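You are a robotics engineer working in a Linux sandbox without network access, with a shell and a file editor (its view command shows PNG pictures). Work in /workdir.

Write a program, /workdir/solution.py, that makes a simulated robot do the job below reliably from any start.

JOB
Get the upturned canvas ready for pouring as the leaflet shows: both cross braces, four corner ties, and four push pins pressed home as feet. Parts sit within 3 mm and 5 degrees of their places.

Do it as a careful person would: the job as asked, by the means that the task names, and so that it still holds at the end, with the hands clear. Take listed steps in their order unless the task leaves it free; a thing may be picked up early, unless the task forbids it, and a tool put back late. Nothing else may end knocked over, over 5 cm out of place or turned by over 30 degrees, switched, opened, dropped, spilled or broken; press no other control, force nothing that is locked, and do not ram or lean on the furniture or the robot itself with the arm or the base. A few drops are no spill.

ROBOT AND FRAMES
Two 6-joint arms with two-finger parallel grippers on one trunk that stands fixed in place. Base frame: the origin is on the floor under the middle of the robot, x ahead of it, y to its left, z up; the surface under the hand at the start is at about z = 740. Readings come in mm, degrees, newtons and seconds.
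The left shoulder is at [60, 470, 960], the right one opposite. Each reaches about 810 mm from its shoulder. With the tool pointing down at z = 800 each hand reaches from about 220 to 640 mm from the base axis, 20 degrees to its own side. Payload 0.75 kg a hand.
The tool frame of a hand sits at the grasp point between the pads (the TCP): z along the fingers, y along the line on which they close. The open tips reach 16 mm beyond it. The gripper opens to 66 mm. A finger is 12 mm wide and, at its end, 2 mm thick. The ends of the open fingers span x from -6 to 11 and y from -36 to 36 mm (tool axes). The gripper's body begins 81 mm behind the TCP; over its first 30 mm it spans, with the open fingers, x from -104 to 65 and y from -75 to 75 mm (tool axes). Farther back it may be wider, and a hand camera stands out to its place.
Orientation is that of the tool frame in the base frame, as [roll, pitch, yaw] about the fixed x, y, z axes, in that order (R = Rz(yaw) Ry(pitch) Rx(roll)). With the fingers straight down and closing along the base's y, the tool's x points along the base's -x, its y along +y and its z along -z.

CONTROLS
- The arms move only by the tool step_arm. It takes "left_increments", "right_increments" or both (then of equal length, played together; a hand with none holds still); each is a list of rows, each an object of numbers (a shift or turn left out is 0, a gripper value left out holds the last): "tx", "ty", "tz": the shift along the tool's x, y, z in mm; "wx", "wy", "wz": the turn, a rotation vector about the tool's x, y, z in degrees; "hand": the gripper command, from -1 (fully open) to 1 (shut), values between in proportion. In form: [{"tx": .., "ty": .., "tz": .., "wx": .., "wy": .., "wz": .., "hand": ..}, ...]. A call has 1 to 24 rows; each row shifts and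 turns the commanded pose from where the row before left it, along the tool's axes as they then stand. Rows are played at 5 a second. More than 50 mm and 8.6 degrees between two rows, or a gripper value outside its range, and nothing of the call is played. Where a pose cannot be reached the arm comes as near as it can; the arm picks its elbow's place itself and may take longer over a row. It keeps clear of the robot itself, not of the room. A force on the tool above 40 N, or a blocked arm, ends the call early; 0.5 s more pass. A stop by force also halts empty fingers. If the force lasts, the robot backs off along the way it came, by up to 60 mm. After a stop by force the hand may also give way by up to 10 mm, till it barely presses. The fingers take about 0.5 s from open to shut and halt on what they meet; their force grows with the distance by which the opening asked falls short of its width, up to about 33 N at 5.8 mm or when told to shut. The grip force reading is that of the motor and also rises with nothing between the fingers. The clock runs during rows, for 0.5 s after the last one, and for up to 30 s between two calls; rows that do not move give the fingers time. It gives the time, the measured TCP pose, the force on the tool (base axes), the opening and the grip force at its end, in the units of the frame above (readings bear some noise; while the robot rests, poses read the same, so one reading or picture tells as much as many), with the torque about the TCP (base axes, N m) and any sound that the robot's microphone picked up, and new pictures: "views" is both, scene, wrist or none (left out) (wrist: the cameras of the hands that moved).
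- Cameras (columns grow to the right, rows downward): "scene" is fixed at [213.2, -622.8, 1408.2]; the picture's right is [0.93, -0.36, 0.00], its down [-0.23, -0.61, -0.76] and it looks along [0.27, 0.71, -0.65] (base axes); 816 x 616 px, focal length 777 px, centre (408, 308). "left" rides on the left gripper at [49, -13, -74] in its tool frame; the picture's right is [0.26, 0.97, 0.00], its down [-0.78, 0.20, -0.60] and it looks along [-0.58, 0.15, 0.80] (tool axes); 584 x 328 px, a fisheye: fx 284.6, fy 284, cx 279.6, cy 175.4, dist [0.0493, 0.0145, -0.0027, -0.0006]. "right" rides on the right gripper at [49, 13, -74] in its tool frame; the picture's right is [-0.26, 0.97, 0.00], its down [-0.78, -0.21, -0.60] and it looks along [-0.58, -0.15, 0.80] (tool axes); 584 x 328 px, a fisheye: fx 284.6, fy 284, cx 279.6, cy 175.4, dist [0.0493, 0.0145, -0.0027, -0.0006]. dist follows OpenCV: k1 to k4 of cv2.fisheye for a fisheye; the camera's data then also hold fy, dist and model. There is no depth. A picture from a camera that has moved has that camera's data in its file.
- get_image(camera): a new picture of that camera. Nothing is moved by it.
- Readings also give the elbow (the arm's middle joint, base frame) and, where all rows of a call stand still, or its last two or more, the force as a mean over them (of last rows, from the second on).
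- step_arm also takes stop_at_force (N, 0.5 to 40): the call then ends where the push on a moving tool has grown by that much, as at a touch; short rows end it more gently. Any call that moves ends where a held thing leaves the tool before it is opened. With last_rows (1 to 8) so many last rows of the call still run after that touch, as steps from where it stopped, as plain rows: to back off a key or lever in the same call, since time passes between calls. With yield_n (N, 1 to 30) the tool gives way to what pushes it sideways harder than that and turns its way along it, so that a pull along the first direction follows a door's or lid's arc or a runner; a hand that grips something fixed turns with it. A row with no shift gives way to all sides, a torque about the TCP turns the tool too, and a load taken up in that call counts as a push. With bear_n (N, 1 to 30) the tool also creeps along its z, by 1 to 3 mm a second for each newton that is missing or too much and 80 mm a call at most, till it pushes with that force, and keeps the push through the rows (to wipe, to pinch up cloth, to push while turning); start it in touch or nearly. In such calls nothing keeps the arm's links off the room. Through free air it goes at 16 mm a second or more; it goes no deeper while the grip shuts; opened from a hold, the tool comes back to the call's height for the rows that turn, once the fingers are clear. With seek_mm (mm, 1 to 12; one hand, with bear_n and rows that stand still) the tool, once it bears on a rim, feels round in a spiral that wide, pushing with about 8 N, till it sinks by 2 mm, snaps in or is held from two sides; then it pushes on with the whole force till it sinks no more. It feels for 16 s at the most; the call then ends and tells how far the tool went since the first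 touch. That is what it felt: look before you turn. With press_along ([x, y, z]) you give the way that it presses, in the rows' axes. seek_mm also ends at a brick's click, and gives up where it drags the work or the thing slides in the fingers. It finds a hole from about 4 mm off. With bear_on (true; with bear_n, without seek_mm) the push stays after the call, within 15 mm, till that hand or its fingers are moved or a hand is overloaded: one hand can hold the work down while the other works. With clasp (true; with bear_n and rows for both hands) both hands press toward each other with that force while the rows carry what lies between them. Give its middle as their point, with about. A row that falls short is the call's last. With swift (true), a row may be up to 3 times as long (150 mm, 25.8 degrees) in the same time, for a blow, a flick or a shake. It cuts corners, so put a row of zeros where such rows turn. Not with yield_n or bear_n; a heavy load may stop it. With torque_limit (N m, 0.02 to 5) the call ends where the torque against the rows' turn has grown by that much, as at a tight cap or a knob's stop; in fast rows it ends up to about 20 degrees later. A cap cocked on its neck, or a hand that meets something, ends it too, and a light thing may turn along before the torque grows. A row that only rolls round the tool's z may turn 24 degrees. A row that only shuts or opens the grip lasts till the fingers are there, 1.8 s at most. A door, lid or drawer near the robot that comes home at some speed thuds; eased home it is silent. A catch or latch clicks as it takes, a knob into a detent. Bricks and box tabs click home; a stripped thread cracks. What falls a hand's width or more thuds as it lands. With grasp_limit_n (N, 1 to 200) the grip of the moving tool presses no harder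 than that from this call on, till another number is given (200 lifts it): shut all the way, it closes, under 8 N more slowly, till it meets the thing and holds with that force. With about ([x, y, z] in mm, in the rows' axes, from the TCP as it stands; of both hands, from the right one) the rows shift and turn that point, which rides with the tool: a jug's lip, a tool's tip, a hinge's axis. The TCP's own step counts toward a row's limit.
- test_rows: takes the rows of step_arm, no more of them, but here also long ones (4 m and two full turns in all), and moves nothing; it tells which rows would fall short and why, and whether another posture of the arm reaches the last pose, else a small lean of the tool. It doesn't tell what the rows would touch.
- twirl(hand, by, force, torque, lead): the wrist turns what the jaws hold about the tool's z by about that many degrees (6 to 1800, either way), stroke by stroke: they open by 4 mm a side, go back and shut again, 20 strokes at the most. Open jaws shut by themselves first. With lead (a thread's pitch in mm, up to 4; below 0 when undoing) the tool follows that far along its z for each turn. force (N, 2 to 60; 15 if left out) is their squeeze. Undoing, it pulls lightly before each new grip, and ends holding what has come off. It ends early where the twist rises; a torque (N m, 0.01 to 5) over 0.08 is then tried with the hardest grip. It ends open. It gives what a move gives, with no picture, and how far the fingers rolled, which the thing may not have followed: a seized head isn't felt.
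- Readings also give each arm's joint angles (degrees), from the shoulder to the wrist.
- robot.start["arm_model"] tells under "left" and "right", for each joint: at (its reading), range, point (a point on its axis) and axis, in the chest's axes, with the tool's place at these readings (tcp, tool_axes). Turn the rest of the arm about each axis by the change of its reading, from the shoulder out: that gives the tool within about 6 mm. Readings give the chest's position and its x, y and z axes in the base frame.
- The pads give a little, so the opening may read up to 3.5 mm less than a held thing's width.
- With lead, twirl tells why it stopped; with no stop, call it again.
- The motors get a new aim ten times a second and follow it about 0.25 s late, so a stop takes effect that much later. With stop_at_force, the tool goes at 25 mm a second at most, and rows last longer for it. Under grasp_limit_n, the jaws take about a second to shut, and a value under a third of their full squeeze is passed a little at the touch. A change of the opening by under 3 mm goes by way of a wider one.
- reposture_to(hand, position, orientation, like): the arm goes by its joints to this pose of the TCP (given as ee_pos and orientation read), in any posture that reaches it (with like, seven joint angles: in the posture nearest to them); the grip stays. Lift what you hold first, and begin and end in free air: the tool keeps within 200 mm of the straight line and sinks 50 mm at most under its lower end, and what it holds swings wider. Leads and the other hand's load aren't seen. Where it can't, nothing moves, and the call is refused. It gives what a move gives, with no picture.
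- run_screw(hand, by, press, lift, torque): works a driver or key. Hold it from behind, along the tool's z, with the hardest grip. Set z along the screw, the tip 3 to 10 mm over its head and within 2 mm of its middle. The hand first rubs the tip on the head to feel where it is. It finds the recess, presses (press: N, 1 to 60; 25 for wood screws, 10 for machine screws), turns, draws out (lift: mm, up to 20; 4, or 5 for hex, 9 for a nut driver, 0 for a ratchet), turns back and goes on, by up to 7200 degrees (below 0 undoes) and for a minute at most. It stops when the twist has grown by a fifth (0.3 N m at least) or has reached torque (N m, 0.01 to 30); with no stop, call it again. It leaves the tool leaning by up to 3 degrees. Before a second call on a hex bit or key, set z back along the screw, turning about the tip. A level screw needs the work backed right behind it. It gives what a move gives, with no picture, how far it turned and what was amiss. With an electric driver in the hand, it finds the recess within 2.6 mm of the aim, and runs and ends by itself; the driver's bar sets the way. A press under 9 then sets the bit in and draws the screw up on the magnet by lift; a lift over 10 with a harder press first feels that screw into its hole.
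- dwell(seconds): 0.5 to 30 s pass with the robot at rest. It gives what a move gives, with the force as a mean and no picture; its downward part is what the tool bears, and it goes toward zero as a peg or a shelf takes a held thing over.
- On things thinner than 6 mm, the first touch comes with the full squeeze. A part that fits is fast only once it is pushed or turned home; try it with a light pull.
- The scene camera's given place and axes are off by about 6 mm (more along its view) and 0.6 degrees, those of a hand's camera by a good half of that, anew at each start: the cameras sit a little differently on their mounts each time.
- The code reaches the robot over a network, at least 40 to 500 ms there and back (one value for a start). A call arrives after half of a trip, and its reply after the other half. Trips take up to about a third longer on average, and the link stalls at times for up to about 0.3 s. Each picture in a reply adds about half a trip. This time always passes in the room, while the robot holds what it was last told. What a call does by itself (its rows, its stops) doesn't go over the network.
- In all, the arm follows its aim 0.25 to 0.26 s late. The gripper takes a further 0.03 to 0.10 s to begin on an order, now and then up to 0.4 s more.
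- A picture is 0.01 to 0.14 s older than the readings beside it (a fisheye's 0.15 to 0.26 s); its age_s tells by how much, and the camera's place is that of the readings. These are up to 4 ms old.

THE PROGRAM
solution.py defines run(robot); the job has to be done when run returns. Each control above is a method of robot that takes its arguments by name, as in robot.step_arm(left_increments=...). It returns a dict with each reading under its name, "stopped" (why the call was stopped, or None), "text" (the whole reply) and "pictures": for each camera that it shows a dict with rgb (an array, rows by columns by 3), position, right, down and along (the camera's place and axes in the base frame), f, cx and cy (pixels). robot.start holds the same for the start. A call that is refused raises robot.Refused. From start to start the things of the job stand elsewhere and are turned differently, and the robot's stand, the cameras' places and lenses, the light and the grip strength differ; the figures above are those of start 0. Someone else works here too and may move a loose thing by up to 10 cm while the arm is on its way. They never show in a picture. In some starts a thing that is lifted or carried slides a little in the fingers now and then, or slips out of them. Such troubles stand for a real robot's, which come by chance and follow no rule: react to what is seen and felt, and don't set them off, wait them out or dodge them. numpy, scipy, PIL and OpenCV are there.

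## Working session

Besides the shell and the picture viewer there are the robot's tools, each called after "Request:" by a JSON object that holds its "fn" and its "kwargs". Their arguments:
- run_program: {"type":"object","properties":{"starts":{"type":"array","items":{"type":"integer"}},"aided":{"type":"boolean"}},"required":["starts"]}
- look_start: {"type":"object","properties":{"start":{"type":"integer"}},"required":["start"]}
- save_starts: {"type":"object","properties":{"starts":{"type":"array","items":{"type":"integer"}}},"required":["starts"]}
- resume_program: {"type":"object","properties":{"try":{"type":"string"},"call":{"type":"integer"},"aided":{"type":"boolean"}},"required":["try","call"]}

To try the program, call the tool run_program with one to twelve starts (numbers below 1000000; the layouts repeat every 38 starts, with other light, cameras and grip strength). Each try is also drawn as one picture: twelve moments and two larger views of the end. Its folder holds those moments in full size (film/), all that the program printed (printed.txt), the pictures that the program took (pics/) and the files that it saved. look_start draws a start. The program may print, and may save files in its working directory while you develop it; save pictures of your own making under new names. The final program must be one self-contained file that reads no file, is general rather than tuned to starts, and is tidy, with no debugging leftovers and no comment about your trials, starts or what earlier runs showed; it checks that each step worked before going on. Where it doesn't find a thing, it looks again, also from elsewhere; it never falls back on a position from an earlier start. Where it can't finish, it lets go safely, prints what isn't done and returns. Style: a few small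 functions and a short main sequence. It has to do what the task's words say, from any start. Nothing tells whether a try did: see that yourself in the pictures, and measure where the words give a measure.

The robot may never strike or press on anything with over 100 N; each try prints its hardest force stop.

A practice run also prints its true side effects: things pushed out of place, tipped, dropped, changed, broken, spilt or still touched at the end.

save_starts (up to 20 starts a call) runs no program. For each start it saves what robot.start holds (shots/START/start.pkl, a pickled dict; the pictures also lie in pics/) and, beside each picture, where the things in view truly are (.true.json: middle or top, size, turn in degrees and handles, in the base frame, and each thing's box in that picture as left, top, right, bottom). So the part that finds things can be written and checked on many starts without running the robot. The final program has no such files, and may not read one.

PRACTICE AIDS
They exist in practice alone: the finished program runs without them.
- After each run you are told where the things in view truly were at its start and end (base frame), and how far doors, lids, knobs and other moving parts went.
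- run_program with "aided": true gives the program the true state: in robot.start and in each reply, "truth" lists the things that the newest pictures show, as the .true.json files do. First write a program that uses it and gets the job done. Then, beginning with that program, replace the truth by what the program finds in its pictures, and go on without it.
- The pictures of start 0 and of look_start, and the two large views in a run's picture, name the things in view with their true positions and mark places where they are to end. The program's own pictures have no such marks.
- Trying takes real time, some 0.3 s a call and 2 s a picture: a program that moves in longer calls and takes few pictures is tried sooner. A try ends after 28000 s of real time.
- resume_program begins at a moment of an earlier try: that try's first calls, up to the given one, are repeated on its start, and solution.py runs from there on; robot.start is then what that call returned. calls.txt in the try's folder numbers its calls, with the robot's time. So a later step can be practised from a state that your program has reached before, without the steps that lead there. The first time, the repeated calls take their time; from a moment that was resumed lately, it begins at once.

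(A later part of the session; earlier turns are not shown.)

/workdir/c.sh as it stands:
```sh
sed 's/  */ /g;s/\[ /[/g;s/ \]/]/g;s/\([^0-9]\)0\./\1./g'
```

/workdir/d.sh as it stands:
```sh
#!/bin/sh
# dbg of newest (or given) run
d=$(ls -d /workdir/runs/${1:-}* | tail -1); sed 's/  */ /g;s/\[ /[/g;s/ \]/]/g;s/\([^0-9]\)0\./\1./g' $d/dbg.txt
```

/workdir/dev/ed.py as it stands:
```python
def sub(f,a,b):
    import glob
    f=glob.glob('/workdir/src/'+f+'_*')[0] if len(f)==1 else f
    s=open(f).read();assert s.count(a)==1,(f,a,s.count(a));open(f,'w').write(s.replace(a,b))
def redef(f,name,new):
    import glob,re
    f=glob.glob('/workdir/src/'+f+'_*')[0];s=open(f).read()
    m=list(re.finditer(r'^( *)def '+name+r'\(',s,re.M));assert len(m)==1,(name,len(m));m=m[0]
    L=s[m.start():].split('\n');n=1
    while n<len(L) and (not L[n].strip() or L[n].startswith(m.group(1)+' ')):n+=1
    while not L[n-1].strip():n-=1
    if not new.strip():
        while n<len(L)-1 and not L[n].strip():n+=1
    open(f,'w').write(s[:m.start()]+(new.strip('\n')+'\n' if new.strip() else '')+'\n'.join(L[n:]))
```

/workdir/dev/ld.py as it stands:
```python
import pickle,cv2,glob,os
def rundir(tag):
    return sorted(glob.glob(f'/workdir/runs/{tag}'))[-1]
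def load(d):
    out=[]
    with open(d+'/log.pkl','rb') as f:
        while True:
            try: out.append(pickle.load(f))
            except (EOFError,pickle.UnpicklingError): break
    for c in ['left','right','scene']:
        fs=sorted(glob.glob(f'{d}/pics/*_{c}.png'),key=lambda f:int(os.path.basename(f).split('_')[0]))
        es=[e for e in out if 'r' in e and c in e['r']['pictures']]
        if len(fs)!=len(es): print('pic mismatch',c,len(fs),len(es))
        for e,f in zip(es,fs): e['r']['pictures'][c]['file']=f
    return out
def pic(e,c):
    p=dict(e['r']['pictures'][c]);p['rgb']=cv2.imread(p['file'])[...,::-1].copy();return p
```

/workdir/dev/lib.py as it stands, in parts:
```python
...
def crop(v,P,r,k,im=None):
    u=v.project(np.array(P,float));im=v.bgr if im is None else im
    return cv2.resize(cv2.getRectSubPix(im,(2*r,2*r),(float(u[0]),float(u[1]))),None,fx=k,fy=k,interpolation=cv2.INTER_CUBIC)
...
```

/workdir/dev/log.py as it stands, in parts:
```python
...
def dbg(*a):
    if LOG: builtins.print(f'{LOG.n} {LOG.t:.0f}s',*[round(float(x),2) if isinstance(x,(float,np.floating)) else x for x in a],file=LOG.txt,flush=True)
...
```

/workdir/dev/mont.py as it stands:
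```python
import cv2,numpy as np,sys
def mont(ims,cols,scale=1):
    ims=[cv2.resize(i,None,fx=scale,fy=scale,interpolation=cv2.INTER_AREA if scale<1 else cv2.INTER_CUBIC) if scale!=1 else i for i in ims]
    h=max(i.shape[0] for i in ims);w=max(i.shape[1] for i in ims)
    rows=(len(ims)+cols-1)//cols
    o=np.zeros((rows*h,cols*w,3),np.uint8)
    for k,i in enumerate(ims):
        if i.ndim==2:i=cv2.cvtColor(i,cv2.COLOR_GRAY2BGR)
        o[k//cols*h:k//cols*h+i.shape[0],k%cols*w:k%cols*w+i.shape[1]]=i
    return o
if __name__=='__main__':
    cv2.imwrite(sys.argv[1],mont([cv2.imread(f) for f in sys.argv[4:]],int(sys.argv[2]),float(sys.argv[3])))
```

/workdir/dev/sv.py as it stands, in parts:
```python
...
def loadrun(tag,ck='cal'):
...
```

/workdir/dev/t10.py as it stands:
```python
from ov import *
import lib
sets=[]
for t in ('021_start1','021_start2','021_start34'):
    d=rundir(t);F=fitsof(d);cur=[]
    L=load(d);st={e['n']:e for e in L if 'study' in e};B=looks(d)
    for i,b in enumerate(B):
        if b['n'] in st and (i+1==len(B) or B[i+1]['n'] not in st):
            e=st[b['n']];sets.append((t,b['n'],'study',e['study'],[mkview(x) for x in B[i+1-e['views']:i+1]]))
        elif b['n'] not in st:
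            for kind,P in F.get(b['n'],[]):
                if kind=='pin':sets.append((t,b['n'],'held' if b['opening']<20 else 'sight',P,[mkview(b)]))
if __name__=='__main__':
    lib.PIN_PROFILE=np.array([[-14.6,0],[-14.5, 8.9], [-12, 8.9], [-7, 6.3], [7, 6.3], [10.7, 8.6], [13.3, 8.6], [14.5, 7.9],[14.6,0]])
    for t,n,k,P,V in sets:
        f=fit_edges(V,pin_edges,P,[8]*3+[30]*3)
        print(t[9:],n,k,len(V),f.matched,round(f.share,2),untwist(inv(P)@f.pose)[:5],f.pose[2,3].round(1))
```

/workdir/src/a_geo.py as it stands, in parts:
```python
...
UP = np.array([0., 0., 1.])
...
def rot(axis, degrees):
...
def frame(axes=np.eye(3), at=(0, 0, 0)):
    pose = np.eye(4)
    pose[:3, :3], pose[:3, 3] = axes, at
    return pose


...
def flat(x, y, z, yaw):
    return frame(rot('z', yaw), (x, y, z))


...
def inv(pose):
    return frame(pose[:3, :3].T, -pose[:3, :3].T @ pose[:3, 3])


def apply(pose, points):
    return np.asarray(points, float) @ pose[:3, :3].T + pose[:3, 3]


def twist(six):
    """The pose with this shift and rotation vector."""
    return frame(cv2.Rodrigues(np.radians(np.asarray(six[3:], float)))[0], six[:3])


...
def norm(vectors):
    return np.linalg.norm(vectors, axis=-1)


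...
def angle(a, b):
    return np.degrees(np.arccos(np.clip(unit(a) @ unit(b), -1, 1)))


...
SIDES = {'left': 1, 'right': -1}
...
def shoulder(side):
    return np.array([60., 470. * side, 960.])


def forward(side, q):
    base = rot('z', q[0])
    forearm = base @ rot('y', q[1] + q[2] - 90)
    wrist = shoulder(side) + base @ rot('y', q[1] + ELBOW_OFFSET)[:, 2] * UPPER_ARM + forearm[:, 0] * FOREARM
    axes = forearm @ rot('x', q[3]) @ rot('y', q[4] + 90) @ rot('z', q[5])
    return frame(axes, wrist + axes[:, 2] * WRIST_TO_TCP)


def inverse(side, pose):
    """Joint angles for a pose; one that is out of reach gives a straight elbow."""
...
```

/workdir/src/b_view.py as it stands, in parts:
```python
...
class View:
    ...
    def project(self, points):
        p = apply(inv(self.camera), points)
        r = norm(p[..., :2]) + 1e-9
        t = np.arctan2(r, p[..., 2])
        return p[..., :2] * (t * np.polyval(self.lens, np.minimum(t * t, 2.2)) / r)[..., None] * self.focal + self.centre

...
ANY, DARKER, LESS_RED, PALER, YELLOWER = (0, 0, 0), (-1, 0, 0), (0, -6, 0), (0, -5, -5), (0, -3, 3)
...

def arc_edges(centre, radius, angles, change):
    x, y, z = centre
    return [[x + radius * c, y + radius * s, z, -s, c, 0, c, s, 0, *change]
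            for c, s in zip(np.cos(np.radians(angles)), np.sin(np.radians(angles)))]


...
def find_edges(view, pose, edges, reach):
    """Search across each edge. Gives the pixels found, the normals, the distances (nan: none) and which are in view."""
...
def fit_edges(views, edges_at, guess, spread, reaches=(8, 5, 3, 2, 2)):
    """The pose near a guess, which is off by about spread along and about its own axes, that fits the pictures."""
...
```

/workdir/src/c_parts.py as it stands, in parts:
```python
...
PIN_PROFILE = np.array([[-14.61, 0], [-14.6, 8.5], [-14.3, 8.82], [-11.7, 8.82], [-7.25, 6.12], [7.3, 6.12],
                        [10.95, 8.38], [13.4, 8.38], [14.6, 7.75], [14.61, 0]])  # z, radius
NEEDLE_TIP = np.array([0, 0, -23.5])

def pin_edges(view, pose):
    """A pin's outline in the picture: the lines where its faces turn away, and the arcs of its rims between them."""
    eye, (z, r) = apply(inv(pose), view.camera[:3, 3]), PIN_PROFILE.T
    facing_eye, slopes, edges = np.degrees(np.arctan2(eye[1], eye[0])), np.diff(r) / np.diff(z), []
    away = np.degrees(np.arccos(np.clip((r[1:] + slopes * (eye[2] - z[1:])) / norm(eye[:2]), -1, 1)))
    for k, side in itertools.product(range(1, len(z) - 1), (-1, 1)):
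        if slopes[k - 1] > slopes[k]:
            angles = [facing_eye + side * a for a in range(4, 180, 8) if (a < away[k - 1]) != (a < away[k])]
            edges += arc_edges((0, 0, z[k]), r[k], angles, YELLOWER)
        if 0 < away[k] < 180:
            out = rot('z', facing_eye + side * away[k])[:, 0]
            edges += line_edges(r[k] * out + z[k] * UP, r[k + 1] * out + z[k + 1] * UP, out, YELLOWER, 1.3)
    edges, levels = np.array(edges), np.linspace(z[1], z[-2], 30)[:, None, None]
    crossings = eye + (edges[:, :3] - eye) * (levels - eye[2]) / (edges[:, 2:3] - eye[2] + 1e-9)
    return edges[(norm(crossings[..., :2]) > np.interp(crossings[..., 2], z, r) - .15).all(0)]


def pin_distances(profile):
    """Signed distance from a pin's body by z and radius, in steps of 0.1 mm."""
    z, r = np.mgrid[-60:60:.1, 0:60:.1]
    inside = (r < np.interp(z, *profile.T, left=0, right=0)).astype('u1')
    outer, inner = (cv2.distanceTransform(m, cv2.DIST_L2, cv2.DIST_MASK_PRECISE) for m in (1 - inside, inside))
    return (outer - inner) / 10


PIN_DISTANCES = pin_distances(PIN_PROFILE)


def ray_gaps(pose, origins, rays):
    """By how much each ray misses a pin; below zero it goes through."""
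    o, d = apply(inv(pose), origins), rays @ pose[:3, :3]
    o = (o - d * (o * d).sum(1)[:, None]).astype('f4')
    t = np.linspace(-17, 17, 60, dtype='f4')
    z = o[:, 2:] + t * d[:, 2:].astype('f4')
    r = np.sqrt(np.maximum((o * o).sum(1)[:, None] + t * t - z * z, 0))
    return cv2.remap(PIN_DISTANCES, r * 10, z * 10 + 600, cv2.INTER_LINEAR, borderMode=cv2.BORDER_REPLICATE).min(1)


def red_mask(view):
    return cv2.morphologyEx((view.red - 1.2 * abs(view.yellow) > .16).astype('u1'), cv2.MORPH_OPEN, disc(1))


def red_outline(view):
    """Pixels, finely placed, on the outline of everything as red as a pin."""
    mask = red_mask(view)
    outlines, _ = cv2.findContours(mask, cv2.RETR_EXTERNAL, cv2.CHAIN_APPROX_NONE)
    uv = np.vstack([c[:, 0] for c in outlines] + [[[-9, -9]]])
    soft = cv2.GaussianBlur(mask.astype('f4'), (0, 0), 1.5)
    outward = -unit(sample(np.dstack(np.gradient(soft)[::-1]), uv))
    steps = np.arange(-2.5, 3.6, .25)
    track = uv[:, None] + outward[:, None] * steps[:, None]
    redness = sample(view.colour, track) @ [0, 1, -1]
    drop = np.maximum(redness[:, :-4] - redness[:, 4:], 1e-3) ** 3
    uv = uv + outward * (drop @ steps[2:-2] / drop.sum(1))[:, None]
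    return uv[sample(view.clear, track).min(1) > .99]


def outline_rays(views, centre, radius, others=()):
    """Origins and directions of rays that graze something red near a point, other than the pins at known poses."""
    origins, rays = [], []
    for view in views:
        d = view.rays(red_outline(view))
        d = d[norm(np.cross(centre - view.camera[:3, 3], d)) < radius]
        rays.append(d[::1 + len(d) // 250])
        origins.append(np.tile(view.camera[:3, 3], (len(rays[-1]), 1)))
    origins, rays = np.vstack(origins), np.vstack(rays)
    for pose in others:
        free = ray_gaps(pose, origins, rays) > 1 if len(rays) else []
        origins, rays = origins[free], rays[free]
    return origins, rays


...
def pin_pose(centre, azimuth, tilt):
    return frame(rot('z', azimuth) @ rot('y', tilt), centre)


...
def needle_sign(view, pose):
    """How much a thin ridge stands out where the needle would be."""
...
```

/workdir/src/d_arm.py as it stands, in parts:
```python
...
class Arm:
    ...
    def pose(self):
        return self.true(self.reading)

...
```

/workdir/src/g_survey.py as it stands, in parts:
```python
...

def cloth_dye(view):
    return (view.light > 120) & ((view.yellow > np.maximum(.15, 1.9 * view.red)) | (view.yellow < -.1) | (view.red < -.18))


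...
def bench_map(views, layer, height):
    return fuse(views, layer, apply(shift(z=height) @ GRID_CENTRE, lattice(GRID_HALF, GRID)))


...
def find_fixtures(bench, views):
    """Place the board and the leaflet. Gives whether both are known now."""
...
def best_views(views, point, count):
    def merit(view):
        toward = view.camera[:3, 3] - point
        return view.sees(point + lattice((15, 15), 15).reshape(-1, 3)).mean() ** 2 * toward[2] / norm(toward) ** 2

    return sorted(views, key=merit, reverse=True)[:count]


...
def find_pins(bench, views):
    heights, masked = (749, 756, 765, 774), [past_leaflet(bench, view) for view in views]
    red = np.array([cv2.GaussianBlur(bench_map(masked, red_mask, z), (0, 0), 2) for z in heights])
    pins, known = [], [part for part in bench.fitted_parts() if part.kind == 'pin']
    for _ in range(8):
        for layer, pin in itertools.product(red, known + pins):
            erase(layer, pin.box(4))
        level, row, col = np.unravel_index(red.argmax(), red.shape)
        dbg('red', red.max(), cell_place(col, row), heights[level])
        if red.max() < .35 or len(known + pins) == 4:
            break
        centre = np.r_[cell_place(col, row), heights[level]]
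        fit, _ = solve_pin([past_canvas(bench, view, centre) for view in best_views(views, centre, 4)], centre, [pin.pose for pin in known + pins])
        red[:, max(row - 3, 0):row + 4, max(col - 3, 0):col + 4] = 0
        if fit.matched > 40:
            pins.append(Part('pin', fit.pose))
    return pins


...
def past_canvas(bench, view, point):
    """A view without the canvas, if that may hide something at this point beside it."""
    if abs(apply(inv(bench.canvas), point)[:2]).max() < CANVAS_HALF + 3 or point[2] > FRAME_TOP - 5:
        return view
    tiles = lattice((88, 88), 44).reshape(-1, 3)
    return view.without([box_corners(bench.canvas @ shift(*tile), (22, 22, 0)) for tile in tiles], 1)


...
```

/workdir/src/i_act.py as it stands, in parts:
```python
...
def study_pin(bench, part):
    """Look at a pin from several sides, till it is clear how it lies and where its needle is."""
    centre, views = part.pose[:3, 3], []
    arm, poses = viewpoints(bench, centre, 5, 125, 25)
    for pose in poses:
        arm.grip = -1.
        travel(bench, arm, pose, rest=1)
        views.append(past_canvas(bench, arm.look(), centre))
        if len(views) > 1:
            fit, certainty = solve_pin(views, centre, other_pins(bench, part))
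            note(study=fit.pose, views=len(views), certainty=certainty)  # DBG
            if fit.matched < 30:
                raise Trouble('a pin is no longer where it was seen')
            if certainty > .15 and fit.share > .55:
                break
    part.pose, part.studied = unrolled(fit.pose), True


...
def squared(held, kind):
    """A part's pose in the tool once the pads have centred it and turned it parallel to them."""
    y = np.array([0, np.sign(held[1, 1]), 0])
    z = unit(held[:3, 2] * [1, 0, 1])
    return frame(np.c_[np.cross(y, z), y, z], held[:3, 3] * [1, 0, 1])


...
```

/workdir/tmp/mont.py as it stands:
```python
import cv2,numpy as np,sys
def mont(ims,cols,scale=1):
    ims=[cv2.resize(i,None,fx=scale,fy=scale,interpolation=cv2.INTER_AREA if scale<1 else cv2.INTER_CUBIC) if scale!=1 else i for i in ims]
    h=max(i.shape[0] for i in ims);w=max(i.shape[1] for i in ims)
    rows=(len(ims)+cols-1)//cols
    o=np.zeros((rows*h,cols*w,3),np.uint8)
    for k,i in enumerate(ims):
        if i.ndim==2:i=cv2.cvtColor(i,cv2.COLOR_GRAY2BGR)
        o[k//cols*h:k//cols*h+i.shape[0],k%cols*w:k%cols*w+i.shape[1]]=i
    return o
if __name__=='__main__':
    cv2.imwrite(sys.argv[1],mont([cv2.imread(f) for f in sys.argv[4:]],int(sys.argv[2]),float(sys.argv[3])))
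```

View /workdir/tmp/a.jpg

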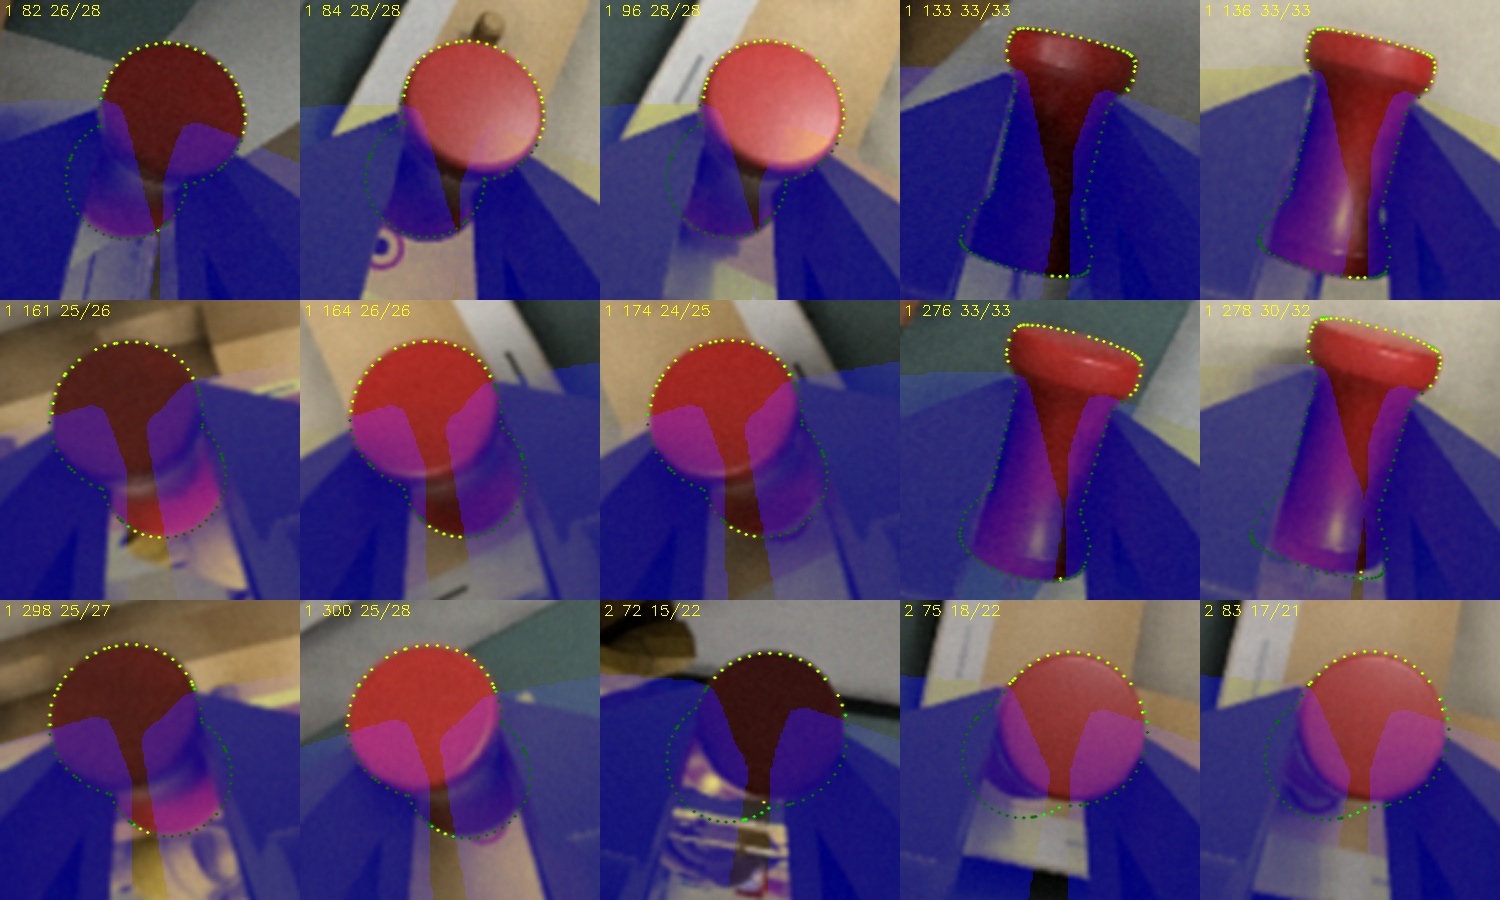

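```bash
cd /workdir/dev && cat > t12.py <<'E'
from t10 import *
ims=[];last=None
for t,n,k,P,V in sets:
    if k!='held':last=None;continue
    v=V[0];v.clear=np.ones_like(v.clear)
    if last is None:last=squared(inv(v.tool)@P,'pin');print()
    P=v.tool@last
    f=fit_edges(V,pin_edges,P,[3,2,3,2,8,1],(14,10,7,5,3,2,2));H=inv(v.tool)@f.pose
    print(t[9:],n,f.matched,f.seen,'c',H[:3,3].round(1),'tip',apply(H,NEEDLE_TIP).round(1),'lean',np.degrees(np.arctan2(H[0,2],-H[2,2])).round(1),'side',np.degrees(H[1,2]).round(1),np.sqrt(np.diag(np.linalg.inv(f.information[:5,:5]))).round(1))
    E=pin_edges(v,f.pose);u,_,o,s=find_edges(v,f.pose,E,2)
    r=60;K=2.5;im=crop(v,P[:3,3],r,K);O=v.project(P[:3,3])-r+.5
    for a,b,c in zip(v.project(apply(f.pose,E[:,:3])),u,o):
        cv2.circle(im,tuple((((a-O+.5)*K-.5)*16).astype(int).tolist()),14,(0,255,0) if abs(c)<1.2 else (255,0,255),-1,cv2.LINE_AA,4)
    cv2.putText(im,f'{t[9:]} {n} {f.matched}/{f.seen}',(3,15),0,.5,(0,255,255),1);ims.append(im)
cv2.imwrite('/workdir/tmp/a.jpg',mont([ims[i] for i in (0,2,5,7,14,16,17,25,26,32)],5))
E
python3 t12.py | ../c.sh
```

```text
1 82 57 74 c [5.6 -.3 11.2] tip [-12.6 -.5 26.1] lean 50.9 side .5 [.1 .1 .3 .2 .3]
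1 84 49 76 c [5.5 -.1 12.7] tip [-13.2 -.4 26.8] lean 53.0 side .8 [.2 .1 .3 .3 .4]
1 96 54 76 c [5.5 -.2 12.5] tip [-13.3 -.6 26.6] lean 53.2 side .9 [.2 .1 .3 .2 .4]

1 133 62 92 c [1.4 .1 9.1] tip [-19.3 . -2.] lean 118.2 side .0 [.2 .1 .1 .3 .8]
1 136 69 92 c [1.7 -. 8.9] tip [-19.4 -. -1.5] lean 116.0 side .1 [.2 .1 .1 .3 .9]

1 161 56 70 c [3.5 -.3 9.8] tip [-13.4 -1.1 26.] lean 46.4 side 1.8 [.1 .1 .3 .2 .3]
1 164 59 70 c [3.4 -.5 10.4] tip [-13.6 -1.3 26.6] lean 46.5 side 1.9 [.1 .1 .3 .2 .3]
1 174 58 72 c [3.4 -.1 10.] tip [-14. -.3 25.8] lean 47.7 side .3 [.1 .1 .3 .2 .4]
1 178 60 72 c [3.2 -.3 10.] tip [-14.4 -.5 25.5] lean 48.7 side .7 [.1 .1 .3 .2 .4]
1 181 61 72 c [3.5 -.3 10.] tip [-13.8 -.8 26.] lean 47.1 side 1.1 [.1 .1 .3 .2 .3]
1 184 58 70 c [3.4 -.4 10.3] tip [-13.8 -1. 26.3] lean 47.0 side 1.4 [.1 .1 .3 .2 .3]
1 188 58 72 c [3.4 -.4 10.3] tip [-13.8 -.9 26.3] lean 47.1 side 1.3 [.1 .1 .3 .2 .3]

1 276 71 96 c [2.7 -.2 8.4] tip [-20.2 -.2 3.4] lean 102.4 side -.0 [.2 .1 .1 .3 .8]
1 278 73 98 c [2.3 -. 8.9] tip [-20.7 .1 3.8] lean 102.4 side -.2 [.2 .1 .1 .3 .9]

1 298 57 70 c [4.7 -. 10.4] tip [-11.8 .2 27.2] lean 44.5 side -.5 [.1 .1 .3 .2 .3]
1 300 52 70 c [5.3 -. 9.8] tip [-10.7 -.4 27.] lean 42.9 side .9 [.1 .1 .3 .3 .3]

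2 72 46 60 c [5.4 -.2 10.8] tip [-6.9 -.5 30.8] lean 31.7 side .8 [. .1 .3 .4 .2]
2 75 46 60 c [5.6 -.2 11.4] tip [-6.7 -1. 31.4] lean 31.6 side 1.9 [.1 .1 .3 .4 .2]
2 83 41 62 c [4.8 . 10.] tip [-9.6 -. 28.5] lean 38.0 side .1 [.1 .1 .3 .5 .3]
2 88 41 62 c [4.7 -.1 9.7] tip [-10.1 -.3 27.9] lean 39.1 side .6 [.1 .2 .3 1.1 .4]
2 91 38 62 c [5.4 . 9.8] tip [-8.5 -.1 28.8] lean 36.2 side .3 [.1 .1 .3 .5 .3]
2 94 45 60 c [6.1 .5 10.5] tip [-6.5 .8 30.3] lean 32.3 side -.9 [.1 .1 .3 .5 .3]
2 109 28 62 c [5.7 .5 8.] tip [-9.5 1. 25.9] lean 40.3 side -1.1 [.9 .6 .5 2.9 4.5]

2 155 78 100 c [3.4 .1 7.8] tip [26.9 .1 8.] lean -89.5 side .1 [.1 .1 .1 .2 .5]
2 157 77 102 c [3.5 .1 7.8] tip [27. -.1 7.1] lean -91.7 side .5 [.2 .1 .1 .2 .5]

34 75 56 72 c [4.5 -.2 10.5] tip [-13.7 -.4 25.3] lean 50.9 side .4 [.1 .1 .3 .2 .3]
34 78 49 72 c [4.7 -.1 10.6] tip [-13.6 -.2 25.4] lean 51.1 side .0 [.1 .1 .3 .2 .4]

34 120 78 98 c [1.6 -.1 8.3] tip [-21.5 . 3.8] lean 101.1 side -.3 [.2 . .1 .2 .8]
34 122 66 98 c [1.5 -.1 8.6] tip [-21.5 . 4.1] lean 101.3 side -.2 [.2 .1 .1 .3 .8]

34 172 67 98 c [4.4 -.1 10.6] tip [27. -.3 4.3] lean -105.5 side .3 [.2 .1 .1 .2 .3]
34 174 78 98 c [4.1 -.1 11.1] tip [26.9 -.1 5.2] lean -104.4 side -.0 [.2 .1 .1 .2 .4]

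34 200 54 70 c [3.6 .2 8.9] tip [-14. .9 24.5] lean 48.4 side -1.8 [.1 .1 .3 .2 .3]
34 203 61 70 c [3.8 -.2 8.7] tip [-13.5 -.4 24.5] lean 47.6 side .4 [.1 .1 .3 .2 .3]
```

View /workdir/tmp/a.jpg

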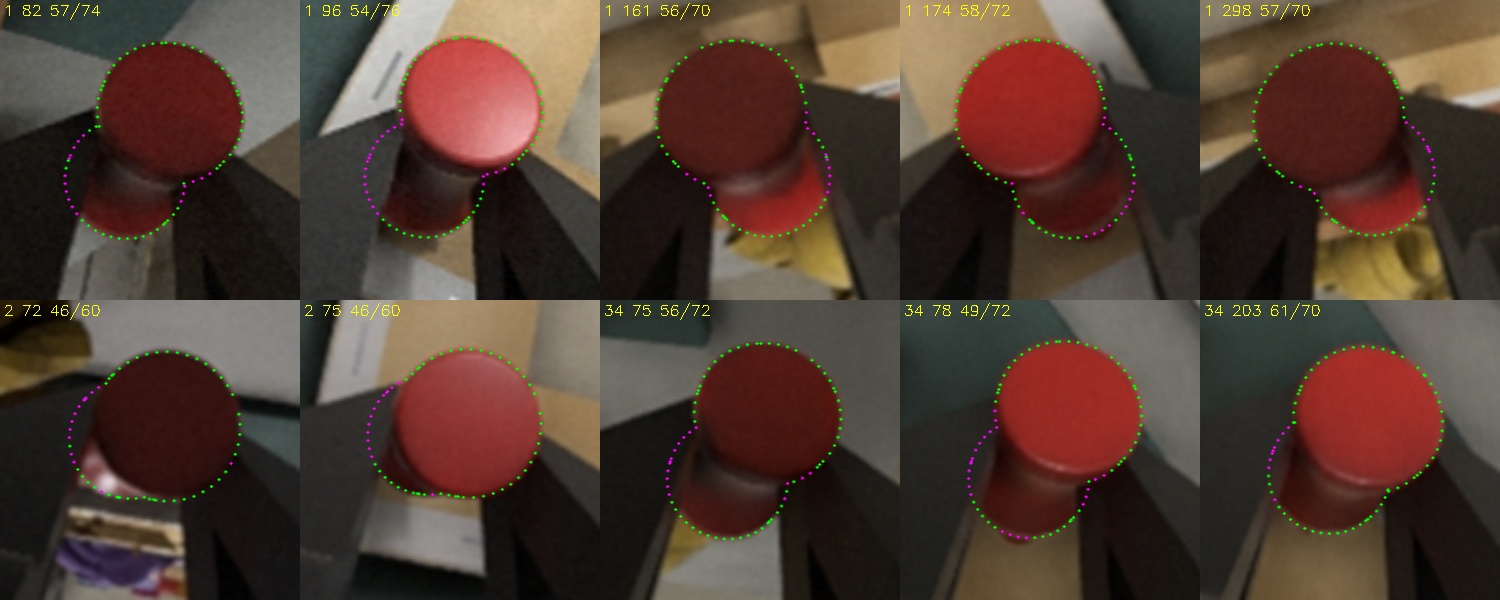

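```bash
cd /workdir/dev && cat > t13.py <<'E'
from t10 import *
def anyedges(v,p):
    E=pin_edges(v,p);E[:,9:]=0;return E
last=None;G=[]
for t,n,k,P,V in sets:
    if k!='held':last=None;continue
    if t[9:]=='2' and n==109:continue
    v=V[0];v.clear=np.ones_like(v.clear)
    if last is None:last=squared(inv(v.tool)@P,'pin');G.append([])
    P=v.tool@last
    f=fit_edges(V,pin_edges,P,[3,2,3,1,8,1],(14,10,7,5,3,2,2));g=fit_edges(V,anyedges,f.pose,[3,2,3,1,8,1],(2,2,2))
    G[-1].append([[*H[:3,3],*apply(H,NEEDLE_TIP),np.degrees(np.arctan2(H[0,2],-H[2,2])),np.degrees(H[1,2]),x.matched] for x in (f,g) for H in [inv(v.tool)@x.pose]])
for g in G:
    g=np.array(g);print(len(g),g.std(0)[0].round(1),g.std(0)[1].round(1),(g[:,1]-g[:,0]).mean(0).round(1))
E
python3 t13.py | ../c.sh
```

```text
3 [. .1 .7 .3 .1 .3 1.1 .2 3.1] [.1 . .2 .1 . . .8 . 4.2] [.3 -.1 -.6 .5 -.1 -.4 -.6 -.1 2.]
2 [.2 . .2 . . .3 1.1 . 2.] [. . . . . .1 .3 . 1.5] [.1 -. -.2 .1 -.1 -.1 -.2 .2 16.5]
7 [.1 .1 .3 .3 .3 .4 .7 .4 2.4] [.1 .1 .1 .3 .3 .4 .8 .5 .9] [. -. .1 .1 -.1 .1 -.1 .1 -2.1]
2 [.2 .1 .2 .2 .1 .2 . . .] [.1 . .1 .1 .1 .1 .5 .3 .5] [.1 -. -.2 .2 . -.4 .5 -.1 9.5]
2 [.3 . .4 .5 .2 .2 .5 .5 2.] [.2 .1 . .3 .3 .1 .5 .6 2.] [.1 . -.2 .3 -.1 -.1 -.4 .3 -1.]
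6 [.4 .2 .6 1.4 .5 1.3 3.1 .7 3.7] [.5 .2 .4 1.4 .5 1. 2.9 .7 4.] [. -.1 -.1 . -.3 -.1 .1 .4 .7]
2 [.1 . . .1 .1 .4 1. .2 .5] [. . . . . .3 .8 . 1.] [.1 .1 -.2 .1 -.1 -.2 -.2 .3 7.5]
2 [.1 . .1 . .1 .1 .1 .1 3.] [.2 .1 . .2 .2 .1 .3 .3 1.] [. .1 .2 .2 .1 .4 -.6 -.2 .]
2 [. . .2 . . .2 .1 . 6.5] [. . .1 . .1 . .2 .1 5.5] [-. . -. -. . .1 -.3 -. 13.]
2 [.2 . .3 .1 .1 .5 .6 .2 5.5] [. . .1 . .1 .2 .3 .2 1.5] [.1 -. -.3 .1 -. -.4 -.3 -. 6.]
2 [.1 .1 .1 .2 .1 .1 .2 .2 1.5] [.1 .1 . .2 .2 .2 .5 .3 1.5] [. .1 .2 .2 .3 .3 -.6 -.5 -2.]
```

```bash
cd /workdir/dev && python3 - <<'E'
from ed import *
for n in ('pin_distances','ray_gaps','red_outline','outline_rays'):redef('c',n,'')
sub('c','PIN_DISTANCES = pin_distances(PIN_PROFILE)\n\n\n','')
sub('c','def pin_edges(view, pose):','def pin_edges(change, view, pose):')
sub('c','angles, YELLOWER)','angles, change)');sub('c','out, YELLOWER, 1.3','out, change, 1.3')
redef('c','fit_pin','''
def fit_pin(views, guess, spread, reaches=(14, 10, 7, 5, 3)):
    """Find a pin's outline by its colour, then place it finely by its contrast."""
    rough = fit_edges(views, functools.partial(pin_edges, YELLOWER), guess, spread, reaches)
    fine = fit_edges(views, functools.partial(pin_edges, ANY), rough.pose, np.multiply(spread, .6), (2, 2))
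    return fine if rough.share > .3 else rough
''')
redef('c','red_mask','')
sub('g','def cloth_dye(view):','''def pin_red(view):
    return view.red - 1.2 * abs(view.yellow) > .16


def cloth_dye(view):''')
sub('g','bench_map(masked, red_mask, z)','bench_map(masked, pin_red, z)')
redef('g','solve_pin','''
def solve_pin(views, centre):
    """The best pin pose round a point, whichever way it lies, and how sure it is which end has the needle."""
    spread, edges = [6] * 3 + [30] * 3, functools.partial(pin_edges, YELLOWER)
    guesses = [pin_pose(centre, 0, 0)] + [pin_pose(centre, azimuth, 90) for azimuth in range(0, 180, 30)]
    guesses += [pin_pose(centre, azimuth, 50) for azimuth in range(0, 360, 90)]
    best = max((fit_edges(views, edges, guess, spread, (18, 12, 8, 5, 3)) for guess in guesses), key=lambda fit: fit.share)
    ways = [fit_pin(views, best.pose @ frame(rot('x', turn)), spread, (5, 3)) for turn in (0, 180)]
    needles = [sum(needle_sign(view, fit.pose) for view in views) for fit in ways]
    dbg('pin', ways[0].pose[:3, 3], ways[0].pose[:3, 2], np.array([f.share for f in ways]), ways[0].seen, np.array(needles))
    return ways[np.argmax(needles)], abs(needles[0] - needles[1])
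''')
sub('g','''        fit, _ = solve_pin([past_canvas(bench, view, centre) for view in best_views(views, centre, 4)], centre, [pin.pose for pin in known + pins])
''','''        fit, _ = solve_pin([past_canvas(bench, view, centre) for view in best_views(views, centre, 4)], centre)
''')
sub('g','''        if fit.matched > 40:
''','''        if fit.matched > 60 and all(norm(fit.pose[:3, 3] - pin.pose[:3, 3]) > 12 for pin in known + pins):
''')
E
cat > t3.py <<'E'
from sv import *
import lib,time
if len(sys.argv)>2:lib.dbg=lambda *a:a[0] in sys.argv[2] and print('  ',*[round(float(x),2) if isinstance(x,(float,np.floating)) else x for x in a])
for s in sys.argv[1].split(','):
    b,V,T=loadrun(f'017_start{s}');t0=time.time()
    c=[t for t in T if 'canvas' in t['name']][0];W=inv(b.canvas@inv(flat(*c['centre'][:2],764,(c['yaw']+45)%90-45)))
    find_fixtures(b,V);t1=time.time()
    b.loose=find_pins(b,V)
    print(s,'times',np.diff([t0,t1,time.time()]))
    def err(n,p):
        p=apply(W,p);t=min([t for t in T if n in t['name']],key=lambda t:norm(p-t['centre']));return (p-t['centre']).round(1),t['yaw'],t['tilt']
    for p in b.loose:
        z=(W@p.pose)[:3,2];print('pin',*err('pin',apply(p.pose,(0,0,-4.5))),'az',np.degrees(np.arctan2(z[1],z[0])).round(),'tilt',angle(z,UP).round())
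E
python3 t3.py 1,10,22,23,33,34 pin | ../c.sh
```

```text
 pin [365.61 155.06 753.02] [-.13 .98 .14] [.73 .74] 363 [.11 .59]
 pin [377.68 107.84 754.82] [-.19 .98 .03] [.97 .98] 322 [.05 .]
 pin [324.71 99.95 748.33] [-.57 .82 -.02] [.99 .88] 378 [.74 .02]
 pin [354.91 42.65 752.19] [-.94 -.31 -.15] [.85 .82] 387 [.06 .21]
1 times [4.8 7.88]
pin [-.5 -.6 -1.] -176.0 91 az -82.0 tilt 96.0
pin [.9 -8.4 -.3] -173.0 91 az 101.0 tilt 88.0
pin [.5 -.4 -.6] 31.0 91 az 124.0 tilt 91.0
pin [.1 -.2 -.5] -57.0 80 az 17.0 tilt 79.0
 pin [578.27 200.72 747.86] [-.04 1. -.] [.98 .94] 390 [.73 .]
 pin [324.73 129.02 754.11] [-.68 .73 .03] [.91 .93] 246 [. .16]
 pin [296.45 26.27 751.14] [-.99 -.02 -.14] [.85 .89] 397 [.03 .34]
 pin [603.29 325.22 746.6] [.87 .5 -.01] [.99 .92] 368 [.38 .]
10 times [3.7 6.27]
pin [.9 -. -1.1] -64.0 91 az 92.0 tilt 90.0
pin [-.2 .4 -1.1] 42.0 91 az -46.0 tilt 91.0
pin [-.6 .4 -1.6] -43.0 80 az .0 tilt 80.0
pin [1.9 1.5 -2.4] -63.0 91 az 29.0 tilt 90.0
 pin [494.67 246.79 748.21] [-.96 .26 -.05] [.92 .93] 384 [.58 .02]
 pin [533.99 162.2 747.74] [.4 .92 -.03] [.98 .92] 394 [.21 .]
 pin [572.94 257.07 747.67] [.8 -.59 .06] [.93 .95] 378 [. .07]
 pin [510.99 262.36 747.47] [.99 -.1 -.03] [.79 .76] 390 [.43 .03]
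22 times [4.77 7.73]
pin [. -.5 -.6] -106.0 91 az 164.0 tilt 93.0
pin [.4 .7 -1.1] 158.0 91 az 66.0 tilt 92.0
pin [.3 -.6 -.8] 52.0 91 az 143.0 tilt 94.0
pin [-.3 -.4 -1.4] -99.0 91 az -6.0 tilt 92.0
 pin [629.31 151. 748.47] [-.05 1. .07] [.88 .89] 390 [.01 .72]
 pin [593.23 294.32 748.5] [.98 .18 .01] [.96 .98] 402 [.01 .16]
 pin [329.72 127.95 748.25] [-.94 .35 -.05] [.99 .92] 400 [1.26 .01]
 pin [459.05 202.55 770.77] [. .01 1.] [.98 .86] 340 [. .02]
23 times [5.16 7.87]
pin [-1.7 .9 -.5] -3.0 91 az -90.0 tilt 92.0
pin [-1.5 .2 -.8] -80.0 91 az -170.0 tilt 91.0
pin [-.2 -1.4 -.5] 70.0 91 az 159.0 tilt 93.0
pin [-1.8 -1. 7.9] 90.0 0 az 106.0 tilt 179.0
 pin [328.07 240.63 759.96] [.9 -.08 .42] [.9 .89] 371 [.4 .03]
 pin [409.4 248.2 770.88] [-. .01 1.] [.93 .85] 328 [. .03]
 pin [589.87 125.61 754.79] [-.75 .09 -.65] [.89 .85] 376 [.02 .81]
 pin [284.64 182.77 749.16] [-.93 -.36 -.04] [.85 .87] 374 [.26 .01]
33 times [4.6 8.23]
pin [-.8 -.4 .1] -25.0 64 az -5.0 tilt 65.0
pin [-.6 .1 7.3] 90.0 0 az -36.0 tilt 178.0
pin [-.7 .6 -1.3] -73.0 47 az -7.0 tilt 50.0
pin [-.3 .2 .3] 110.0 91 az -159.0 tilt 92.0
 pin [560. 128. 762.49] [-.68 -.06 .73] [.94 .91] 258 [. .03]
 pin [620.86 462.77 747.74] [.98 .17 -.05] [.91 .87] 374 [.24 .01]
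 pin [277.47 238.93 748.67] [.76 .65 .06] [.85 .84] 354 [.02 .]
 pin [283.29 323.56 748.97] [.27 .96 .03] [.91 .93] 368 [.02 .33]
34 times [4.32 5.63]
pin [-5.4 -.6 5.1] -65.0 43 az 5.0 tilt 136.0
pin [-.6 -.9 -1.] -81.0 91 az 10.0 tilt 93.0
pin [-5.8 -6. -.6] 131.0 91 az 41.0 tilt 86.0
pin [-.4 -. -.1] -12.0 91 az -104.0 tilt 93.0
```

```bash
cd /workdir/dev && cat jq.py; python3 jq.py 021_start1 223-233 | ../c.sh;  python3 jq.py 021_start1 96-104 | ../c.sh; python3 jq.py 021_start1 164-176 | ../c.sh; cd ..; ./d.sh 021_start1 | awk '$1>=222 && $1<=233' | cut -c1-140
```

```text
from lib import *
import sys
L=[e for e in load(rundir(sys.argv[1])) if 'aim' in e]
for r in sys.argv[2:]:
    a,b=map(int,r.split('-'));print('q',[e['q'].round() for e in L if e['n']>=a][0])
    for p,e in zip(L,L[1:]):
        if a<=e['n']<=b:print(e['n'],'daim',e['aim']-p['aim'],'dq',e['q']-p['q'],'lead',e['aim']-e['q'],'dx',(e['pose']-p['pose'])[:3,3].round(1),'F',e['force'].round())
q [-54. 43. 74. -4. 63. -69.]
223 daim [-8.67 -.52 -1.65 19.58 -1.87 61.3] dq [-8.82 .11 -2.35 19.88 -1.63 60.5] lead [-.2 .1 .35 -.15 -.12 .4] dx [-8.1 -16.4 -1.8] F [-3. 4. .]
225 daim [-.83 1.82 .92 2.69 -3.82 -2.74] dq [-.69 1.5 .92 2.56 -3.82 -2.15] lead [-.35 .42 .35 -.02 -.12 -.19] dx [3.5 -2.1 -17.8] F [. 1. 2.]
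226 daim [-.16 -1.12 .6 .16 -.28 .59] dq [-.26 .1 1.18 .29 -.52 .01] lead [-.25 -.8 -.23 -.15 .12 .39] dx [-4.4 3.7 -6.2] F [3. -4. -2.]
227 daim [.07 -.23 -.32 -.32 .34 .13] dq [-.02 .02 -.01 -.07 .44 .01] lead [-.15 -1.05 -.54 -.4 .02 .51] dx [-1.2 1. -.1] F [2. -2. -2.]
228 daim [.05 -.28 -.32 -.31 -.01 .16] dq [-.02 -.09 -.28 -.15 .31 .25] lead [-.09 -1.24 -.57 -.57 -.3 .43] dx [-. -1.1 2.1] F [-. -. -2.]
229 daim [.03 .37 -.26 .17 .09 -.13] dq [.01 -.01 -.14 .07 .02 .07] lead [-.07 -.86 -.69 -.47 -.23 .23] dx [.7 -.5 .7] F [-. 1. -1.]
231 daim [. 2.1 . .23 -.85 -.05] dq [.02 .03 -.37 -.09 -.48 .06] lead [-.08 1.21 -.32 -.16 -.6 .12] dx [2. -3.2 1.4] F [-1. 2. -.]
232 daim [. .56 . .25 -.1 -.08] dq [-.04 -.06 .12 .03 -.59 -.04] lead [-.05 1.83 -.44 .07 -.11 .09] dx [.7 -1.4 .1] F [-1. 3. .]
233 daim [. -.93 . . . .] dq [.01 .1 -.17 .18 -.09 -.08] lead [-.06 .8 -.26 -.12 -.02 .17] dx [1.1 -.5 -.1] F [-1. 2. 1.]
q [-29. 56. 66. -67. 35. -84.]
97 daim [. .19 . -.54 -.16 .59] dq [.09 .13 -.03 -.63 .16 .6] lead [.21 .98 -.25 .39 .09 -.15] dx [.2 -. -.3] F [-5. 4. 5.]
98 daim [. .17 . -.45 -.14 .44] dq [.03 .09 -.1 -.16 .1 .27] lead [.18 1.06 -.15 .1 -.15 .02] dx [.2 -.1 -.1] F [-3. 3. 6.]
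99 daim [. .16 . -.37 -.12 .25] dq [-. .03 .01 -.06 -.09 .01] lead [.18 1.2 -.17 -.2 -.17 .26] dx [.2 .1 -.3] F [-6. 2. 7.]
100 daim [. .16 . -.38 -.09 .29] dq [. .03 .01 -.22 -.06 .07] lead [.18 1.33 -.18 -.36 -.2 .48] dx [.2 -.1 -.1] F [-6. 4. 9.]
101 daim [.01 .66 .29 .14 -.09 .26] dq [.03 .33 .01 -1.5 -.13 1.39] lead [.16 1.65 .1 1.29 -.16 -.65] dx [.5 -1. -1.4] F [-4. 4. 11.]
102 daim [.01 .66 .29 .14 -.1 .27] dq [-.1 .24 -.22 .1 -.26 -.24] lead [.26 2.07 .6 1.32 -.01 -.14] dx [.4 -.6 -1.6] F [-5. 4. 14.]
103 daim [.01 .66 .29 .13 -.1 .27] dq [.02 .44 -.18 -.39 -.14 .66] lead [.25 2.28 1.07 1.84 .03 -.52] dx [.4 . -3.2] F [-4. 3. 15.]
q [21. 48. 77. 57. 41. 88.]
165 daim [.17 1.73 -.44 -.7 -.89 .23] dq [.06 .13 .05 -.7 -.89 .41] lead [.35 .8 -.35 . -.12 .22] dx [1.6 -1.8 -2.9] F [-5. -1. 1.]
166 daim [.49 -.24 -.3 -. -.23 -.6] dq [.58 .08 -.48 -.23 -.06 .17] lead [.25 .48 -.17 .23 -.29 -.54] dx [-.9 5.7 1.6] F [-3. -2. .]
167 daim [. .54 . .36 -.3 -.51] dq [.01 .04 -.04 .33 -.47 -.17] lead [.25 .98 -.13 .27 -.12 -.89] dx [1.8 .1 .3] F [-3. -2. 1.]
168 daim [. .29 . .04 .06 -.28] dq [.01 .35 -.05 -.02 .02 -.15] lead [.24 .92 -.08 .32 -.09 -1.02] dx [-.8 -.2 -3.4] F [-5. -2. 2.]
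169 daim [. .33 . .27 -.1 -.48] dq [.03 .26 .04 .14 -.15 -.39] lead [.2 .99 -.12 .45 -.04 -1.12] dx [-.5 . -2.7] F [-4. -1. 2.]
170 daim [. .34 . .35 -.2 -.51] dq [-.02 .32 -.1 .21 .01 -.51] lead [.23 1.01 -.02 .59 -.25 -1.12] dx [-.1 . -2.4] F [-3. -1. 1.]
171 daim [. .34 . .37 -.23 -.33] dq [-.01 .16 -.17 .3 .02 -.22] lead [.23 1.19 .15 .66 -.5 -1.23] dx [.6 .6 -.2] F [-5. -4. 4.]
172 daim [. .28 . -.01 -.14 .06] dq [.05 .08 .07 .65 -.36 -.68] lead [.18 1.39 .09 .01 -.28 -.49] dx [.7 .8 -.3] F [-4. -3. 5.]
173 daim [. .2 . -.52 -. .52] dq [.01 .09 -.09 .01 -.11 .] lead [.17 1.51 .17 -.52 -.17 .03] dx [.5 .1 -.4] F [-4. -2. 8.]
175 daim [.18 -2.61 -.78 -2.58 .96 3.1] dq [.22 -.53 -.58 -3.14 .71 3.38] lead [.13 -.57 -.03 .05 .08 -.25] dx [-.9 -.4 4.1] F [3. -. -4.]
176 daim [. 1.5 . -.18 -.08 .1] dq [.05 -.04 .08 .04 -.26 -.02] lead [.08 .98 -.11 -.17 .26 -.13] dx [.3 .1 .] F [4. 2. -2.]
222 401s pin [355.93 43.89 751.82] [.94 .28 .17] [300.08 297.47] .77 [.42 .04]
222 401s PLAN pin left False 11.63 [355.93 43.89 751.82] [404.98 -47.02 771.27] 2.26 12.14
222 401s cross left 760.0 [-54.27 43.23 74.03 -4.16 62.4 -68.63]
224 407s sight pin 159.62 .84 [.79 -.46 .82 -.1 -2.56 .]
230 412s sight pin 155.84 .71 [1.11 -.08 .81 .52 -3.66 -.]
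232 415s at [18.94 4.24 -4.4 .29 -3.2 .89] [-1.3 2.6 .1]
233 416s TROUBLE the fingers missed the pin
```

```bash
cd /workdir/dev && cat > t14.py <<'E'
from lib import *
import sys
R=[]
for t in sys.argv[1:]:
    L=load(rundir(t))
    for side in SIDES:
        aim=None;ev=[]
        for e in L:
            if e['name']=='step_arm' and side+'_increments' in e['kw'] and aim is not None:
                P=forward(side,aim)
                for r in e['kw'][side+'_increments']:P=P@twist([r[k] for k in('tx','ty','tz','wx','wy','wz')])
                d=inverse(side,P)-aim;d=(d+180)%360-180
            if e.get('h')==side:
                if aim is not None:ev.append((e['n'],d,e['q']-q,e['q'],e['force'],e['pose']))
                aim,q=e['aim'],e['q']
        for j in (0,1,2):
            acc=0;last=0
            for n,d,dq,q,F,P in ev:
                acc+=d[j]-dq[j]
                if abs(dq).max()>12 or F[2]>5:last=0;continue
                if abs(dq[j])>.3:
                    s=np.sign(dq[j])
                    if last and s!=last:R.append((j,t[9:]+side[0],n,s,acc*s,norm((P[:3,3]-shoulder(side))[:2]),q[1],abs(dq[j]),F[2]))
                    last=s;acc=0
for j in (0,1,2):
    r=sorted([x for x in R if x[0]==j],key=lambda x:x[5]);print('J',j,len(r),np.percentile([x[4] for x in r],[5,25,50,75,95]))
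    if j==1:print(' | '.join(f"{x[1]} {x[2]} {'v' if x[3]>0 else '^'}{x[4]:.1f} r{x[5]:.0f} d{x[7]:.1f}" for x in r))
E
python3 t14.py 021_start1 021_start2 021_start34 018_start34
```

```text
Traceback (most recent call last):
  File "/workdir/dev/t14.py", line 10, in <module>
    P=forward(side,aim)
  File "<string>", line 90, in forward
  File "<string>", line 84, in shoulder
TypeError: can't multiply sequence by non-int of type 'float'
```

```bash
cd /workdir/dev && grep -n "^L\b\|^R\b\|SIDES" ../src/*.py | head; sed -i 's/for side in SIDES/for side in ("left","right")/' t14.py; python3 - <<'E'
from lib import *
print(SIDES, shoulder('left'))
E
cat ld.py | head -3; python3 t14.py 021_start1 2>&1 | tail -3
```

```text
../src/a_geo.py:79:SIDES = {'left': 1, 'right': -1}
../src/d_arm.py:16:        self.robot, self.name, self.side = robot, name, SIDES[name]
../src/e_bench.py:59:        self.arms = [Arm(robot, name) for name in SIDES]
import pickle,cv2,glob,os
def rundir(tag):
    return sorted(glob.glob(f'/workdir/runs/{tag}'))[-1]
  File "<string>", line 90, in forward
  File "<string>", line 84, in shoulder
TypeError: can't multiply sequence by non-int of type 'float'Traceback (most recent call last):
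  File "<stdin>", line 2, in <module>
  File "<string>", line 84, in shoulder
TypeError: can't multiply sequence by non-int of type 'float'
```

```bash
cd /workdir/dev && sed -i 's/forward(side/forward(SIDES[side]/;s/inverse(side/inverse(SIDES[side]/;s/shoulder(side)/shoulder(SIDES[side])/' t14.py; python3 t14.py 021_start1 021_start2 021_start34 018_start34
```

```text
Traceback (most recent call last):
  File "/workdir/dev/t14.py", line 26, in <module>
    r=sorted([x for x in R if x[0]==j],key=lambda x:x[5]);print('J',j,len(r),np.percentile([x[4] for x in r],[5,25,50,75,95]))
                                                                             ~~~~~~~~~~~~~^^^^^^^^^^^^^^^^^^^^^^^^^^^^^^^^^^^
IndexError: index -1 is out of bounds for axis 0 with size 0
```

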